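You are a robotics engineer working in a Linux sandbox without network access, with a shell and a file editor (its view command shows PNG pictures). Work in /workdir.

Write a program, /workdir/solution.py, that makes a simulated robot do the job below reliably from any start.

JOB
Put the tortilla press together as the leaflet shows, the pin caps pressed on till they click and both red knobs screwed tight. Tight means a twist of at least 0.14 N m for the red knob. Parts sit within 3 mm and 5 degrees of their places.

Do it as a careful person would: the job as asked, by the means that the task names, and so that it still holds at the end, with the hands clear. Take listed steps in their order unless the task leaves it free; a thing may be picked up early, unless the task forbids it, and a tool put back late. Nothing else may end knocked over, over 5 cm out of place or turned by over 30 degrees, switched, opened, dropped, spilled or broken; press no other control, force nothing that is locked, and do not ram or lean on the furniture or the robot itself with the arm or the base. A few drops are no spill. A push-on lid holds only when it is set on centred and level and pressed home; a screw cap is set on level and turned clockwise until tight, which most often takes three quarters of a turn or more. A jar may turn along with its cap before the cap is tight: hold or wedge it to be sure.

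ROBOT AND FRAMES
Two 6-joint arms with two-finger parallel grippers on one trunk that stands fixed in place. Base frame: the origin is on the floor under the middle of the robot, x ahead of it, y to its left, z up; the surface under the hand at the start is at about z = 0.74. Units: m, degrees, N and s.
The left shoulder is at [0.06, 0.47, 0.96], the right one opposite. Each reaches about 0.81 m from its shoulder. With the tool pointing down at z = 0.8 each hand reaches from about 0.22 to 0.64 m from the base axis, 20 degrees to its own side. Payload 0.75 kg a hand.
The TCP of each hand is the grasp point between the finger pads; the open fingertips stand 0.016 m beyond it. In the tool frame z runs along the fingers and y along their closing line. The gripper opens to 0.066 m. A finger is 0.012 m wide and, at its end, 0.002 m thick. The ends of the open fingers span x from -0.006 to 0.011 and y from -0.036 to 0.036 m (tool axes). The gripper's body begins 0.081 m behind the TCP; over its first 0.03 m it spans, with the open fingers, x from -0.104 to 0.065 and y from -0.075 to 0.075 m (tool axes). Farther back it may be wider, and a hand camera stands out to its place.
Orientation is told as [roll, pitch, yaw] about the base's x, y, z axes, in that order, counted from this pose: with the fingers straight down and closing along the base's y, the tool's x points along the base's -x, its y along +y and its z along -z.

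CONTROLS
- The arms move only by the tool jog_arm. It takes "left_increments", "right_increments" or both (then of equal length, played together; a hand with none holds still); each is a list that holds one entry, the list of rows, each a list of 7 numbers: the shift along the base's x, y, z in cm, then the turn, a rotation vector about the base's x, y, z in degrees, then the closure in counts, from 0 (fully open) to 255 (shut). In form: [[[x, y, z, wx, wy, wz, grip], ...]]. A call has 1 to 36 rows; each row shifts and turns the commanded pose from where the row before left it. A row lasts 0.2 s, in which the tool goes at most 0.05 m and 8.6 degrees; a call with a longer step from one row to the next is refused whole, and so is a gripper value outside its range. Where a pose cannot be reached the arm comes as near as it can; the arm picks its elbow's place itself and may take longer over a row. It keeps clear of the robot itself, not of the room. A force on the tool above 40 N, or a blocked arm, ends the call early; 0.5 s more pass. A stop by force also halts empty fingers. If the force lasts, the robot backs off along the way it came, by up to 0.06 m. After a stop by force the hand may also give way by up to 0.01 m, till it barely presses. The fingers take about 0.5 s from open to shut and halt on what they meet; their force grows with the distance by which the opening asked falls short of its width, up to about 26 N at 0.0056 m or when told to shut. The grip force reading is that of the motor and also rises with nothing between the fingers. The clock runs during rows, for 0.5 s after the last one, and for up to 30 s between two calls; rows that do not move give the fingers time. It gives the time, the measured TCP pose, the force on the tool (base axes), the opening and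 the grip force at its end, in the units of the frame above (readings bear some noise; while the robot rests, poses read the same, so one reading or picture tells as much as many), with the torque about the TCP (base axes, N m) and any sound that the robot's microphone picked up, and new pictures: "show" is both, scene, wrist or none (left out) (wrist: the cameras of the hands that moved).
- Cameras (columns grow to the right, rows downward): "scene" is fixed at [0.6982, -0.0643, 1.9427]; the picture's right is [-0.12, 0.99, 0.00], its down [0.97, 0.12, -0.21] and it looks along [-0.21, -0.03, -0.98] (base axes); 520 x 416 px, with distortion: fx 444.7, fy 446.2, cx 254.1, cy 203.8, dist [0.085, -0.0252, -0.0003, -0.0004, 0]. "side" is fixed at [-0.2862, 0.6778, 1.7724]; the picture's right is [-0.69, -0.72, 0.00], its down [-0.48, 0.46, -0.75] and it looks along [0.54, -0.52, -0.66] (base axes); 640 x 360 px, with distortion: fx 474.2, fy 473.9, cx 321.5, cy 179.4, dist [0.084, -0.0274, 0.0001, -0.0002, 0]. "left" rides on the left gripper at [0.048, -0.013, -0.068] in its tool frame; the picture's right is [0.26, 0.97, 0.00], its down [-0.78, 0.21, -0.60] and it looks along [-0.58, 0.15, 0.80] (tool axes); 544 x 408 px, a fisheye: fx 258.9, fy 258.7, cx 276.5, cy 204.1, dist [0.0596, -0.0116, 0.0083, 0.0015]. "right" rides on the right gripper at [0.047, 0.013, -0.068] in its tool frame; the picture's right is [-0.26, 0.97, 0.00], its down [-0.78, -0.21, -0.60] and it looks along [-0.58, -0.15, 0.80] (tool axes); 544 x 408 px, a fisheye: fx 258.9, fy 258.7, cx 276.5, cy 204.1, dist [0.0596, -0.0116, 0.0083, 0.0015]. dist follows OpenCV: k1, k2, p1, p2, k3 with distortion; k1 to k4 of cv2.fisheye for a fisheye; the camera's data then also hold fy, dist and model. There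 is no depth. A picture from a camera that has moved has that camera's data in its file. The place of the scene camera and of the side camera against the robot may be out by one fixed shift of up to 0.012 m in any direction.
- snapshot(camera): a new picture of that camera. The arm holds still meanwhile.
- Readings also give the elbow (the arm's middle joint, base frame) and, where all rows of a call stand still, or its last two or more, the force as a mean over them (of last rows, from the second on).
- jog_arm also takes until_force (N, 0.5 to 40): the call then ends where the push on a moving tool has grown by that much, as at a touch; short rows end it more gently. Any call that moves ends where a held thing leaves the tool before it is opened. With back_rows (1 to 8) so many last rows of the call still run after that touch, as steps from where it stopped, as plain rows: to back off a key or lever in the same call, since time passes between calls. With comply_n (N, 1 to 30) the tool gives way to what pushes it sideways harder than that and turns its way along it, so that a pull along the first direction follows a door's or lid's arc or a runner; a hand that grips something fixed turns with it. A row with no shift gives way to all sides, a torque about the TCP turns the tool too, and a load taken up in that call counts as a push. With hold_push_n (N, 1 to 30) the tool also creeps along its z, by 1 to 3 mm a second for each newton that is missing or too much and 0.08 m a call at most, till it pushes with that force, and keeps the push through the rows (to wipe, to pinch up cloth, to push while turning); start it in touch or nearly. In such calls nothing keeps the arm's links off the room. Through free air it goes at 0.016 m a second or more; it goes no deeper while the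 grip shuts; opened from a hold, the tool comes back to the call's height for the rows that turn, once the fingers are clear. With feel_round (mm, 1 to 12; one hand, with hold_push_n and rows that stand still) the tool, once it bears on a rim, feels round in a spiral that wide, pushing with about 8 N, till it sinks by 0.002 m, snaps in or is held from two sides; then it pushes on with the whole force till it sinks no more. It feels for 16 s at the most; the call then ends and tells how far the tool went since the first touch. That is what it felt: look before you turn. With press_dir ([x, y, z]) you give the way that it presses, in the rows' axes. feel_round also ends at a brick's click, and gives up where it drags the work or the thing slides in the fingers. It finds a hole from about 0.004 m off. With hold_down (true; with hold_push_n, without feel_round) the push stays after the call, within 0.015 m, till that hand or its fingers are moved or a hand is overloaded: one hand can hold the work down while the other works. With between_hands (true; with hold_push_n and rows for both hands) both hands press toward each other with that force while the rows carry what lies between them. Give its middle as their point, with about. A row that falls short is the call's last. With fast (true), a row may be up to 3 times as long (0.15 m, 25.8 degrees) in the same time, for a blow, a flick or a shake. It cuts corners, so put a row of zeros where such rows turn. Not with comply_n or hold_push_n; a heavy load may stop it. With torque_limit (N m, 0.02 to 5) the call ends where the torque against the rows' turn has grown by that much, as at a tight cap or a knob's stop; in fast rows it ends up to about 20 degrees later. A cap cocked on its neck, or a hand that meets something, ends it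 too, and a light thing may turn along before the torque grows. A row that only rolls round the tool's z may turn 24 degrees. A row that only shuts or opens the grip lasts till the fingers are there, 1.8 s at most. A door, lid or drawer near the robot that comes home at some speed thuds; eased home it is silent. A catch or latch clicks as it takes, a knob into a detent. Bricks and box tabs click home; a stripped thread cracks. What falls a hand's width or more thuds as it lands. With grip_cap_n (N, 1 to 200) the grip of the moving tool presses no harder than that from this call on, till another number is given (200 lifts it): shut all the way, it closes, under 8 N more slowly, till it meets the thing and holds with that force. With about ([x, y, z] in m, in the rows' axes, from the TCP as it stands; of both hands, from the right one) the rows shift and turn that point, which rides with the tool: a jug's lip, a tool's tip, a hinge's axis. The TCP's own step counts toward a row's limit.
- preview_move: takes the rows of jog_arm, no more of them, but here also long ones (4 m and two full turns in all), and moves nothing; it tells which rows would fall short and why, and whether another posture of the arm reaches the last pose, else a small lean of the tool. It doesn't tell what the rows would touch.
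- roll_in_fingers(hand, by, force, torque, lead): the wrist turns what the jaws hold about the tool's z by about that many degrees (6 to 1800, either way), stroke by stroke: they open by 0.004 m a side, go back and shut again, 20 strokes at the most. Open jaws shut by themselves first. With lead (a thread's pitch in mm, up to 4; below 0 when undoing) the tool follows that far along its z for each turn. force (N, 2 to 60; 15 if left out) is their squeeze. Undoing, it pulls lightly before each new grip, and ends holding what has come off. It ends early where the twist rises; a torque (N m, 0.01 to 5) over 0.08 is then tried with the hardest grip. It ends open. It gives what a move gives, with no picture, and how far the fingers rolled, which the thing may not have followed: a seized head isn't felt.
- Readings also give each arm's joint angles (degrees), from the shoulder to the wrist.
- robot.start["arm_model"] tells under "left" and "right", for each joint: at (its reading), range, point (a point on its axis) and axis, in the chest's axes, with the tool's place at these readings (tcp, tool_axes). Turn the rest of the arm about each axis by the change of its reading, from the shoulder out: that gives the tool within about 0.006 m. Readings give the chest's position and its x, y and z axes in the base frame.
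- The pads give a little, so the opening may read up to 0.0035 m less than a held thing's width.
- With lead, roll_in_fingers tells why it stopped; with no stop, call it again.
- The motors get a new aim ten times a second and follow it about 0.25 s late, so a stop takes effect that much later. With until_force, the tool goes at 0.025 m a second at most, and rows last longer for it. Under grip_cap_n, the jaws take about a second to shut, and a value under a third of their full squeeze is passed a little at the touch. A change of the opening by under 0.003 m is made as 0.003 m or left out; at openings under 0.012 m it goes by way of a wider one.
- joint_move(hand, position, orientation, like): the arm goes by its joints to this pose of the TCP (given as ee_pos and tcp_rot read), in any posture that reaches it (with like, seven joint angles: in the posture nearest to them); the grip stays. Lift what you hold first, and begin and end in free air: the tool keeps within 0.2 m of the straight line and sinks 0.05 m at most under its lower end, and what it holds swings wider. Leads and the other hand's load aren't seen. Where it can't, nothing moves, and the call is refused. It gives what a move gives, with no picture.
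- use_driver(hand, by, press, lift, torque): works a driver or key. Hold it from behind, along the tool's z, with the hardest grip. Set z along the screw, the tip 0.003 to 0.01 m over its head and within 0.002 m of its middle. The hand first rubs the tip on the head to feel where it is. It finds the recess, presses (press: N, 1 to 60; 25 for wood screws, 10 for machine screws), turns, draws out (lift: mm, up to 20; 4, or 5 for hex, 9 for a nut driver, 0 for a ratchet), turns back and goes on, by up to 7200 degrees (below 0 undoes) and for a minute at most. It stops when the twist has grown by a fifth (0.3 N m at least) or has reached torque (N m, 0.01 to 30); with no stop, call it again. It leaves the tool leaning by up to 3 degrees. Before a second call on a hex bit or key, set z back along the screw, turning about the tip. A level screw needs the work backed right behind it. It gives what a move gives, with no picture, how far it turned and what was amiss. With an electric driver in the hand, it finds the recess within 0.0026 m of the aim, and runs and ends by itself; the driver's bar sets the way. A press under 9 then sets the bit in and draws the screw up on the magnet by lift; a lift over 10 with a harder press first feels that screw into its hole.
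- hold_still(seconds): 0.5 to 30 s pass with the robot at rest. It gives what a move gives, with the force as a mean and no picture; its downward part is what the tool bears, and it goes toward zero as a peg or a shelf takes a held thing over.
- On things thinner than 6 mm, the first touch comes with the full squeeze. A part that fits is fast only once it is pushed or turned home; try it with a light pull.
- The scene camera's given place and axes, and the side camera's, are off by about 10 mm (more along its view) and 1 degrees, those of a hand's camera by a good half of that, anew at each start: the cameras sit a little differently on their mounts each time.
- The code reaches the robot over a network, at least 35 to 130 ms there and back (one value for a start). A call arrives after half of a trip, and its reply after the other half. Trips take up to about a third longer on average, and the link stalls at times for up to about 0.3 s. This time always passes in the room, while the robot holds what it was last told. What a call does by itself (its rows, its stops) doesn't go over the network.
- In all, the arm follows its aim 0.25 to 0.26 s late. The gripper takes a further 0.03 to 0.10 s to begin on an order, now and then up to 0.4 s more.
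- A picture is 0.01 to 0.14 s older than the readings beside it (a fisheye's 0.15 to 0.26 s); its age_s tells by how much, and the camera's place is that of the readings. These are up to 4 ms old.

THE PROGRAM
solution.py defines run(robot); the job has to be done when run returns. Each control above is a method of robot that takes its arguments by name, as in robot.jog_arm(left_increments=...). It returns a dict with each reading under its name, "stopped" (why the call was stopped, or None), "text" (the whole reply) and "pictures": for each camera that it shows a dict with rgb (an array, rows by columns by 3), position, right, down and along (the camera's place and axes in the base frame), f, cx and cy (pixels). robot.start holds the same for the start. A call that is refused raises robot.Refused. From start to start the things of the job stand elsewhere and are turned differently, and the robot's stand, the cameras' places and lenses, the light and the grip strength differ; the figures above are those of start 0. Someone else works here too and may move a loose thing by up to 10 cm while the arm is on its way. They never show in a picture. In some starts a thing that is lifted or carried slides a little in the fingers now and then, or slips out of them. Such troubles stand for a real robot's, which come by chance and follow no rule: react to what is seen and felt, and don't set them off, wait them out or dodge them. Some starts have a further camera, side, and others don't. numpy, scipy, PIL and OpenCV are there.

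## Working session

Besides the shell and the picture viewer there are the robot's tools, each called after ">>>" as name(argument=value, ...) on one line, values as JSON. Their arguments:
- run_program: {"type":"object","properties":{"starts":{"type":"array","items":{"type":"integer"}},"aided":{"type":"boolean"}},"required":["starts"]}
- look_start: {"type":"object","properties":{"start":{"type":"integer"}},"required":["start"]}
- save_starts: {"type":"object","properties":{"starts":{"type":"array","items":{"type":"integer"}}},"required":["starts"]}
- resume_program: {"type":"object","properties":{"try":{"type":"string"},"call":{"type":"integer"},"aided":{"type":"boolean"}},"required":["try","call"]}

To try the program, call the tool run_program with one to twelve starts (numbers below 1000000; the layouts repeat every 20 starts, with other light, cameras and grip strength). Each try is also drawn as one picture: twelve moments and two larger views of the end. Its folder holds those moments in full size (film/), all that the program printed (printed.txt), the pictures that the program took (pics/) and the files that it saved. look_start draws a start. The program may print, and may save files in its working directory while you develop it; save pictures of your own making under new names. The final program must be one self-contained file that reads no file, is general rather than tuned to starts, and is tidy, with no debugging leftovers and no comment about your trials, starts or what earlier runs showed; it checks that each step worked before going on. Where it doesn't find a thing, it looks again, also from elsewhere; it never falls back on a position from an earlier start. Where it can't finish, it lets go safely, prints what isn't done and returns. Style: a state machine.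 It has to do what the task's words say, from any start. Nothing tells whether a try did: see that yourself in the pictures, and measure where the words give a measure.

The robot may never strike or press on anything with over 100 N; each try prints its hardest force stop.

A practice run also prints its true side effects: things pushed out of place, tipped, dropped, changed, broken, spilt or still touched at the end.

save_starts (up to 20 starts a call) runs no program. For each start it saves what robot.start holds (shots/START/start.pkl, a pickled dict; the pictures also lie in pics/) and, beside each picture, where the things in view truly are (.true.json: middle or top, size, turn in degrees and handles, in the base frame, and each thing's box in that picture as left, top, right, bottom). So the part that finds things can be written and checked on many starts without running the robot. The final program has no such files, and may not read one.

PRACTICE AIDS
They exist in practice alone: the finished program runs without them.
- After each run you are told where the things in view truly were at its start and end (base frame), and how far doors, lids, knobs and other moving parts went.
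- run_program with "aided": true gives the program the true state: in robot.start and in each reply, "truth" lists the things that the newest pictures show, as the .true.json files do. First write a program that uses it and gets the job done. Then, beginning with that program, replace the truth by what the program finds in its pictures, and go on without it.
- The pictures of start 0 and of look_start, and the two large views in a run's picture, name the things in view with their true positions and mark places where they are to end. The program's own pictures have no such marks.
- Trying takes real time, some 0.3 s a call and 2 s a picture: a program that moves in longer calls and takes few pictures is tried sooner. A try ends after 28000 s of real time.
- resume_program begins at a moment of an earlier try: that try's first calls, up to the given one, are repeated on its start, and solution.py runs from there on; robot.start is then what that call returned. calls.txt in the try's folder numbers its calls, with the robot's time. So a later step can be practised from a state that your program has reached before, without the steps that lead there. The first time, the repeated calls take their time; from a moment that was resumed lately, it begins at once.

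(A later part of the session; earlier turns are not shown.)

```bash
cd /workdir && ls -la . src && wc -l src/*.py
```

```text
.:
total 240
drwxr-xr-x  8 agent agent  4096 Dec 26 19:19 .
drwxr-xr-x 22 root  root   4096 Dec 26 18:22 ..
-rw-r--r--  1 agent agent   936 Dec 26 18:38 crop.py
-rw-r--r--  1 agent agent  2229 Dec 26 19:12 dev.py
-rw-r--r--  1 agent agent   890 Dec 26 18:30 e1.py
-rw-r--r--  1 agent agent  1810 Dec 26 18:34 e2.py
-rw-r--r--  1 agent agent  1796 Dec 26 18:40 e3.py
-rw-r--r--  1 agent agent  2586 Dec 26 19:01 e4.py
-rw-r--r--  1 agent agent  1408 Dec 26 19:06 e5.py
-rw-r--r--  1 agent agent  1237 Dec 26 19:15 e6.py
-rw-r--r--  1 agent agent   944 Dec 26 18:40 ex_base.py
-rw-r--r--  1 agent agent   559 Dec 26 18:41 ex_log.py
-rw-r--r--  1 agent agent  3413 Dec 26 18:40 kin.py
-rw-r--r--  1 agent agent 47750 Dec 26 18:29 layouts.json
-rw-r--r--  1 agent agent   387 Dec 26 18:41 mock0.py
-rw-r--r--  1 agent agent   581 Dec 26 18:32 mont.py
drwxr-xr-x  2 agent agent  4096 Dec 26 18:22 pics
drwxr-xr-x 20 agent agent  4096 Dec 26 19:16 runs
drwxr-xr-x 22 agent agent  4096 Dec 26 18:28 shots
-rw-r--r--  1 agent agent 39060 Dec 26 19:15 solution.py
drwxr-xr-x  2 agent agent  4096 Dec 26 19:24 src
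drwxr-xr-x  3 agent agent  4096 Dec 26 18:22 start0
-rw-r--r--  1 agent agent  1085 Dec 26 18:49 t1.py
-rw-r--r--  1 agent agent  2116 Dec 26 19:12 t10.py
-rw-r--r--  1 agent agent  1715 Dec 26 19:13 t11.py
-rw-r--r--  1 agent agent  2079 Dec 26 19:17 t12.py
-rw-r--r--  1 agent agent   924 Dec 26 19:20 t13.py
-rw-r--r--  1 agent agent   688 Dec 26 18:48 t2.py
-rw-r--r--  1 agent agent   681 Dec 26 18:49 t3.py
-rw-r--r--  1 agent agent  2200 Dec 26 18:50 t4.py
-rw-r--r--  1 agent agent  1126 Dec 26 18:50 t5.py
-rw-r--r--  1 agent agent  2230 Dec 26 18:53 t6.py
-rw-r--r--  1 agent agent  1255 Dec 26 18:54 t7.py
-rw-r--r--  1 agent agent   587 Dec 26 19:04 t8.py
-rw-r--r--  1 agent agent   975 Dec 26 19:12 t9.py
drwxr-xr-x  2 agent agent  4096 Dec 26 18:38 v
-rw-r--r--  1 agent agent  7139 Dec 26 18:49 vis0.py

src:
total 88
drwxr-xr-x 2 agent agent  4096 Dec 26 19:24 .
drwxr-xr-x 8 agent agent  4096 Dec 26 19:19 ..
-rw-r--r-- 1 agent agent  5571 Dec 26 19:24 a_geom.py
-rw-r--r-- 1 agent agent 10806 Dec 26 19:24 b_shapes.py
-rw-r--r-- 1 agent agent 14380 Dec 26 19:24 c_vision.py
-rw-r--r-- 1 agent agent  9775 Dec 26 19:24 d_world.py
-rw-r--r-- 1 agent agent   695 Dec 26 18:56 dev_log.py
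-rw-r--r-- 1 agent agent 10157 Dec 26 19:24 e_search.py
-rw-r--r-- 1 agent agent 12618 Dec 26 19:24 f_motion.py
  162 src/a_geom.py
  203 src/b_shapes.py
  262 src/c_vision.py
  225 src/d_world.py
   13 src/dev_log.py
  203 src/e_search.py
  274 src/f_motion.py
 1342 total
```

```bash
cd /workdir && cat src/a_geom.py src/b_shapes.py
```

```text
import itertools
import math

import cv2
import numpy as np
from scipy.spatial import ConvexHull
from scipy.spatial.transform import Rotation

# ---------------------------------------------------------------- geometry

TABLE = 0.74
X, Y, Z = np.eye(3)
TOOL_DOWN = np.diag([-1.0, 1.0, -1.0])
norm = np.linalg.norm


def unit(v):
    return v / (norm(v, axis=-1, keepdims=True) + 1e-12)


def rot(vec):
    """Rotation matrix of a rotation vector in radians."""
    return cv2.Rodrigues(np.asarray(vec, float))[0]


def turn(axis, degrees):
    return rot(axis * math.radians(degrees))


def rotvec(R):
    return Rotation.from_matrix(R).as_rotvec()


def frame(p=(0, 0, 0), R=None):
    T = np.eye(4)
    T[:3, 3] = p
    if R is not None:
        T[:3, :3] = R
    return T


def flat(x, y, yaw, z=TABLE):
    return frame((x, y, z), turn(Z, yaw))


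def inv(T):
    return frame(-T[:3, :3].T @ T[:3, 3], T[:3, :3].T)


def apply(T, points):
    return np.asarray(points, float) @ T[:3, :3].T + T[:3, 3]


def shifted(T, d):
    return frame(T[:3, 3] + d, T[:3, :3])


def nudged(T, twist):
    """T shifted by twist[:3] and turned about its own origin by twist[3:]."""
    return frame(T[:3, 3] + twist[:3], rot(twist[3:]) @ T[:3, :3])


def turned(T, axis, degrees, centre):
    """T turned about the line through `centre` along `axis`."""
    R = turn(axis, degrees)
    return frame(centre - R @ centre, R) @ T


def twist_to(A, B):
    return np.r_[B[:3, 3] - A[:3, 3], rotvec(B[:3, :3] @ A[:3, :3].T)]


def angle(A, B):
    return math.degrees(norm(twist_to(A, B)[3:]))


def heading(v):
    return math.degrees(math.atan2(v[1], v[0]))


def wrap(degrees, period=360.0):
    return (degrees + period / 2) % period - period / 2


def tool_axes(yaw, lean=0.0, side_lean=0.0):
    """Fingers down, then leaning toward the heading `yaw` and to the left of it."""
    return turn(Z, yaw) @ turn(X, side_lean) @ turn(Y, -lean) @ TOOL_DOWN


def spin(axis, angles):
    """Rotation matrices about the coordinate axis number `axis`, for any array of angles in radians."""
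    R = np.zeros(np.shape(angles) + (3, 3))
    i, j = (axis + 1) % 3, (axis + 2) % 3
    R[..., axis, axis] = 1
    R[..., i, i] = R[..., j, j] = np.cos(angles)
    R[..., j, i] = np.sin(angles)
    R[..., i, j] = -R[..., j, i]
    return R


class Chain:
    """Kinematics of one arm: waist, shoulder, elbow and a spherical wrist. Takes arrays of postures, in radians."""

    LOW, HIGH = np.radians([-130, -70, 24, -160, 12, -165]), np.radians([130, 65, 160, 160, 118, 165])

    def __init__(self, model, chest):
        points = np.array(model["point"])[[0, 1, 3, 4, 5, 6]] + chest
        mirror = np.sign(model["axis"][0][2])
        self.signs = np.array([mirror, 1, 1, mirror, 1, mirror])
        self.shoulder = points[1]
        upper = points[2] - points[1]
        self.upper = norm(upper)
        reach = upper[:2] @ unit(points[4, :2] - points[1, :2])
        self.bend = math.atan2(reach, upper[2]) - math.radians(model["at"][1])
        self.fore = norm(points[4] - points[2])
        self.hand = norm(np.array(model["tcp"]) + chest - points[4])

    def read(self, angles, tool):
        """The posture that best agrees with the rounded readings of the joints and of the tool."""
        q = np.radians(np.array(angles)[[0, 1, 3, 4, 5, 6]]) * self.signs
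        weights = np.array([6, 6, 6, 1, 1, 1])
        J = self.jacobian(q, tool[:3, 3]) * weights[:, None]
        return q + np.linalg.solve(J.T @ J + np.eye(6), J.T @ (twist_to(self.pose(q), tool) * weights))

    def links(self, q):
        """Tool pose, elbow and wrist."""
        waist = spin(2, q[..., 0])
        elbow = self.shoulder + (waist @ spin(1, q[..., 1] + self.bend))[..., 2] * self.upper
        forearm = waist @ spin(1, q[..., 1] + q[..., 2])
        wrist = elbow + forearm[..., 2] * self.fore
        T = np.tile(np.eye(4), q.shape[:-1] + (1, 1))
        T[..., :3, :3] = forearm @ spin(2, q[..., 3]) @ spin(1, q[..., 4]) @ spin(2, q[..., 5])
        T[..., :3, 3] = wrist + T[..., :3, 2] * self.hand
        return T, elbow, wrist

    def pose(self, q):
        return self.links(q)[0]

    def jacobian(self, q, point):
        T, elbow, wrist = self.links(q)
        across, forearm = spin(2, q[0])[:, 1], unit(wrist - elbow)
        axes = np.array([Z, across, across, forearm, rot(forearm * q[3]) @ across, T[:3, 2]])
        arms = point - np.array([self.shoulder, self.shoulder, elbow, wrist, wrist, wrist])
        return np.vstack([np.cross(axes, arms).T, axes.T])

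    def solve(self, T):
        """Joint angles with the elbow up; the elbow is straight where the pose is out of reach."""
        w = T[..., :3, 3] - T[..., :3, 2] * self.hand - self.shoulder
        cos = np.clip((np.sum(w * w, -1) - self.upper ** 2 - self.fore ** 2) / (2 * self.upper * self.fore), -1, 1)
        knee = np.arccos(cos)
        rise = np.arctan2(self.fore * np.sin(knee), self.upper + self.fore * cos)
        q1, q3 = np.arctan2(w[..., 1], w[..., 0]), knee + self.bend
        q2 = np.arctan2(np.hypot(w[..., 0], w[..., 1]), w[..., 2]) - rise - self.bend
        W = np.swapaxes(spin(2, q1) @ spin(1, q2 + q3), -1, -2) @ T[..., :3, :3]
        return np.stack([q1, q2, q3, np.arctan2(W[..., 1, 2], W[..., 0, 2]), np.arccos(np.clip(W[..., 2, 2], -1, 1)),
                         np.arctan2(W[..., 2, 1], -W[..., 2, 0])], -1)

    def margin(self, q):
        """Degrees by which a posture stays inside the joint ranges in use."""
        return np.degrees(np.minimum(q - self.LOW, self.HIGH - q).min(-1))


# ---------------------------------------------------------------- shapes of the parts, in mm

WOOD, RED, GREEN, PAPER, OTHER, CLOTH = range(6)


def prism(outline, low, high, axis=2):
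    return np.vstack([np.insert(np.array(outline, float), axis, h, axis=1) for h in (low, high)])


def block(low, high):
    return np.array(list(itertools.product(*zip(low, high))), float)


def outline(left, right, low, high, below=0.0, above=0.0):
    """A rectangle with its lower and upper corners cut off."""
    lower = [(left, low + below), (left + below, low), (right - below, low), (right, low + below)]
    upper = [(right, high - above), (right - above, high), (left + above, high), (left, high - above)]
    return np.array(lower[:4 if below else 1] + ([] if below else lower[3:]) + (upper if above else upper[1:3]))


def board(profile, half_width, bevel=1.0):
    """A profile in the x-z plane, drawn out along y, with bevelled edges."""
    along = unit(np.roll(profile, -1, 0) - profile)
    inward = np.c_[-along[:, 1], along[:, 0]]
    before = np.roll(inward, 1, 0)
    inner = profile + bevel * (inward + before) / (1 + np.sum(inward * before, 1, keepdims=True))
    return np.vstack([prism(profile, bevel - half_width, half_width - bevel, 1),
                      prism(inner, -half_width, half_width, 1)])


def lathe(profile, axis, centre=(0, 0, 0), sides=24):
    """A solid of (position, radius) pairs around one axis."""
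    a = (np.arange(sides) + 0.5) * 2 * math.pi / sides
    return np.vstack([np.insert(r * np.c_[np.cos(a), np.sin(a)], axis, h, axis=1) for h, r in profile]) + centre


def spread(count):
    return (np.arange(count) * 0.618034 + 0.3) % 1


class Shape:
    """A union of convex pieces, with samples of its edges and of its surface."""

    def __init__(self, pieces, material=None, holes=(), boxes=None, step=1.0, skin=90):
        self.material, self.holes, self.step = material, holes, step / 1000
        self.pieces = [v / 1000 for v, _ in pieces]
        self.colours = [c for _, c in pieces]
        hulls = [ConvexHull(v) for v in self.pieces]
        self.planes = [h.equations[np.unique(h.equations.round(5), axis=0, return_index=True)[1]] for h in hulls]
        self.balls = np.array([self.ball(v) for v in self.pieces])
        self.bound = self.ball(np.vstack(self.pieces))
        spans = np.array(boxes) / 1000 if boxes else np.array([(v.min(0), v.max(0)) for v in self.pieces])
        self.boxes = [(s.mean(0), (s[1] - s[0]) / 2) for s in spans]
        self.boxed = boxes is not None or all(len(p) < 20 for p in self.planes) and material != "paper"
        if material:
            self.sample_edges(hulls, holes)
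            self.sample_skin(hulls, skin)
            self.points = np.vstack([self.skin, self.P[self.rank < 150 / len(self.P)]])

    @staticmethod
    def ball(points):
        centre = (points.min(0) + points.max(0)) / 2
        return np.r_[centre, norm(points - centre, axis=1).max()]

    def sample_edges(self, hulls, holes):
        rows = []
        for hull, colour in zip(hulls, self.colours):
            normals = hull.equations[:, :3]
            for i, k in itertools.product(range(len(normals)), range(3)):
                j = hull.neighbors[i, k]
                if j > i and normals[i] @ normals[j] < 0.9999:
                    a, b = hull.points[np.delete(hull.simplices[i], k)]
                    n = max(1, round(norm(b - a) / self.step))
                    same = np.r_[unit(b - a), normals[i], normals[j], colour]
                    rows.append(np.c_[np.linspace(a, b, 2 * n + 1)[1::2], np.tile(same, (n, 1))])
        E = np.vstack(rows)
        for one, two in ((slice(6, 9), slice(9, 12)), (slice(9, 12), slice(6, 9))):
            n1, n2 = E[:, one], E[:, two]
            onward = unit(n2 - n1 * np.sum(n1 * n2, 1, keepdims=True))
            E = E[~self.inside(E[:, :3] + 2e-4 * onward - 2e-5 * n1) & ~self.inside(E[:, :3] + 2e-4 * n1 - 2e-5 * onward)]
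        solid = len(E)
        for centre, normal, radius, colour in holes:
            ring = unit(lathe([(0, 1)], int(np.argmax(np.abs(normal))), sides=round(6.28e-3 * radius / self.step)))
            same = np.tile(np.r_[normal, normal, colour], (len(ring), 1))
            E = np.vstack([E, np.c_[(centre + ring * radius) / 1000, np.cross(normal, ring), same]])
        self.P, self.T, self.A, self.B = E[:, :3], E[:, 3:6], E[:, 6:9], E[:, 9:12]
        self.colour, self.rank = E[:, 12].astype(int), spread(len(E))
        self.mark = (np.arange(len(E)) >= solid) | (self.colour == OTHER)
        self.smooth = (np.sum(self.A * self.B, 1) > 0.8) & (np.arange(len(E)) < solid)

    def sample_skin(self, hulls, count):
        faces = np.vstack([h.points[h.simplices] for h in hulls])
        normals = np.vstack([h.equations[:, :3] for h in hulls])
        colours = np.concatenate([[c] * len(h.simplices) for h, c in zip(hulls, self.colours)])
        area = norm(np.cross(faces[:, 1] - faces[:, 0], faces[:, 2] - faces[:, 0]), axis=1) / 2
        rng = np.random.default_rng(0)
        pick = rng.choice(len(area), 20 * count, p=area / area.sum())
        points = np.einsum("ij,ijk->ik", rng.dirichlet(np.ones(3), len(pick)), faces[pick])
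        outer = ~self.inside(points + 1e-4 * normals[pick])
        points, pick = points[outer], pick[outer]
        both, chosen, gap = np.c_[points, normals[pick] * 0.15 * self.bound[3]], [], np.inf
        for _ in range(count):
            chosen.append(np.argmax(gap))
            gap = np.minimum(gap, norm(both - both[chosen[-1]], axis=1))
        owner = np.argmin(norm(both[:, None] - both[chosen], axis=2), 1)
        share = np.bincount(owner, minlength=count) * area.sum() / len(outer)
        self.skin, self.skin_colour = points[chosen], colours[pick[chosen]]
        self.skin_area = normals[pick[chosen]] * share[:, None]

    def inside(self, points):
        return np.any([(points @ p[:, :3].T + p[:, 3]).max(1) < 0 for p in self.planes], 0)

    def distance(self, points):
        """Signed distance of points from the shape, on the safe side."""
        if not self.boxed:
            return np.min([(points @ p[:, :3].T + p[:, 3]).max(1) for p in self.planes], 0)
        gaps = [np.abs(points - centre) - half for centre, half in self.boxes]
        return np.min([norm(np.maximum(g, 0), axis=1) + np.minimum(g.max(1), 0) for g in gaps], 0)

    def cast(self, origin, rays):
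        """Distance along each unit ray to the shape; infinite where it misses."""
        found = np.full(len(rays), np.inf)
        to = self.balls[:, :3] - origin
        ahead = rays @ to.T
        near = (np.sum(to * to, 1) - np.maximum(ahead, 0) ** 2 < self.balls[:, 3] ** 2)
        for k in np.flatnonzero(near.any(0)):
            planes, which = self.planes[k], np.flatnonzero(near[:, k])
            slope = rays[which] @ planes[:, :3].T
            t = -(planes[:, :3] @ origin + planes[:, 3]) / np.where(np.abs(slope) < 1e-12, 1e-12, slope)
            enter, leave = np.where(slope < 0, t, 0).max(1), np.where(slope < 0, np.inf, t).min(1)
            found[which] = np.minimum(found[which], np.where(np.maximum(enter, 0) < leave, enter, np.inf))
        return found


SLOT_X, SLOT_Y, BASE_TOP = 109.7, 26.5, 32.0
PLATE_STUD, LEVER_STUD = (-55, -56, 14), (120, 0, 26)


def base_shape():
    pieces, inner = [], 94.7
    for low, high, half, flare in ((0, 12, 10.6, 2), (12, BASE_TOP, 6.5, 3)):
        pieces.append(block((-inner, -90, low), (inner, 90, high)))
        a, b = SLOT_Y - half, SLOT_Y + half
        tongue = [(inner, a), (124, a), (130, a - flare), (inner, -a), (124, -a), (130, flare - a)]
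        cheek = [(inner, b), (124, b), (130, b + flare), (130, 81.5), (121.5, 90), (inner, 90)]
        pieces += [prism(np.array(tongue) * (sx, 1), low, high) for sx in (1, -1)]
        pieces += [prism(np.array(cheek) * s, low, high) for s in itertools.product((1, -1), repeat=2)]
    boxes = [((-inner, -90, 0), (inner, 90, BASE_TOP))]
    boxes += [((-130, a, 0), (130, b, BASE_TOP)) for a, b in ((-90, -33), (-20, 20), (33, 90))]
    return Shape([(v, WOOD) for v in pieces], "base", boxes=boxes, step=2, skin=220)


def bores(x, z, half_width):
    return [(np.array([x, s * half_width, z]), s * Y, 7.0, WOOD) for s in (1, -1)]


def stud(at):
    return lathe([(0, 2.5), (12, 2.5)], 2, at, 12), OTHER


def upright_shape(height):
    pieces = [board(outline(-15, 15, 0, 10), 10), board(outline(-15, 15, 10, 34), 6),
              board(outline(-15, 15, 34, height, above=7), 10)]
    return Shape([(v, WOOD) for v in pieces], "pale", bores(0, height - 18, 10), skin=140,
                 boxes=[((-15, -10, 0), (15, 10, height))])


def plate_shape():
    slab = prism(outline(-85, 85, -85, 85, 8, 8), 0, 14)
    rib = board(np.array([(-68, 14), (85, 14), (85, 46), (-62, 46), (-68, 40)], float), 15, 0.01)
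    tongue = board(np.array([(85, 18), (119, 18), (125, 24), (125, 40), (119, 46), (85, 46)], float), 15, 0.01)
    return Shape([(slab, WOOD), (rib, WOOD), (tongue, WOOD), stud(PLATE_STUD)], "plate", bores(110, 32, 15),
                 boxes=[(v.min(0), v.max(0)) for v in (slab, rib, tongue, stud(PLATE_STUD)[0])], step=1.5, skin=260)


OCTAGON = 11 / math.cos(math.pi / 8)
KNOB_PROFILE = [(0, 10), (12, 15), (22, 17), (30, 14.5), (36, 8)]
SHAPES = {
    "leaflet": Shape([(prism([(-97, 0), (55, 265), (97, 0)], -210, 210, 1), PAPER)], "paper", step=4, skin=200),
    "base": base_shape(),
    "plate": plate_shape(),
    "lever": Shape([(board(outline(-140.5, 140.5, 0, 26, 5, 5), 15), WOOD), stud(LEVER_STUD)], "pale",
                   bores(-126, 13, 15), step=1.5, skin=200),
    "rest": Shape([(block((-37.5, -55, 0), (37.5, 55, 16)), WOOD)], "rest", step=2,
                  boxes=[((-37.5, -55, 0), (37.5, 55, 22))]),
    "tall": upright_shape(110),
    "short": upright_shape(82),
    "pin": Shape([(lathe([(-6, 11), (6, 11)], 0), GREEN), (lathe([(6, 5), (90.5, 5), (93, 3)], 0), WOOD)], "pale"),
    "cap": Shape([(lathe([(-9, OCTAGON), (9, OCTAGON)], 0, sides=8), GREEN)], "green",
                 [(np.array([-9, 0, 0]), -X, 7.0, GREEN)], step=0.7, skin=70),
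    "knob": Shape([(lathe(KNOB_PROFILE, 2), RED)], "red", skin=70),
}

FINGER = [np.vstack([block((-0.5, 0.3, 18.5), (7.5, 2.7, 19)), block((-20, 4, -33), (19.5, 22.5, -32.5)),
                     block((-26, 7, -55), (18, 27, -49))]),
          lathe([(7, 10.5), (27, 10.5)], 1, (17.5, 0, -50.5), 12), block((-23, 7, -81), (20, 27, -55))]
FINGERS = [Shape([(v * (1, side, 1), OTHER) for v in FINGER]) for side in (1, -1)]
PALM = Shape([(block(*span), OTHER) for span in (
    ((-22, -76, -102), (20, 76, -76)), ((-40, -28, -225), (25, 28, -100)), ((-106, -30, -138), (-40, 30, -93)),
    ((20, -26, -95), (65, 26, -68)))])
LINK = Shape([(block((-30, -30, -25), (30, 30, 325)), OTHER)])
```

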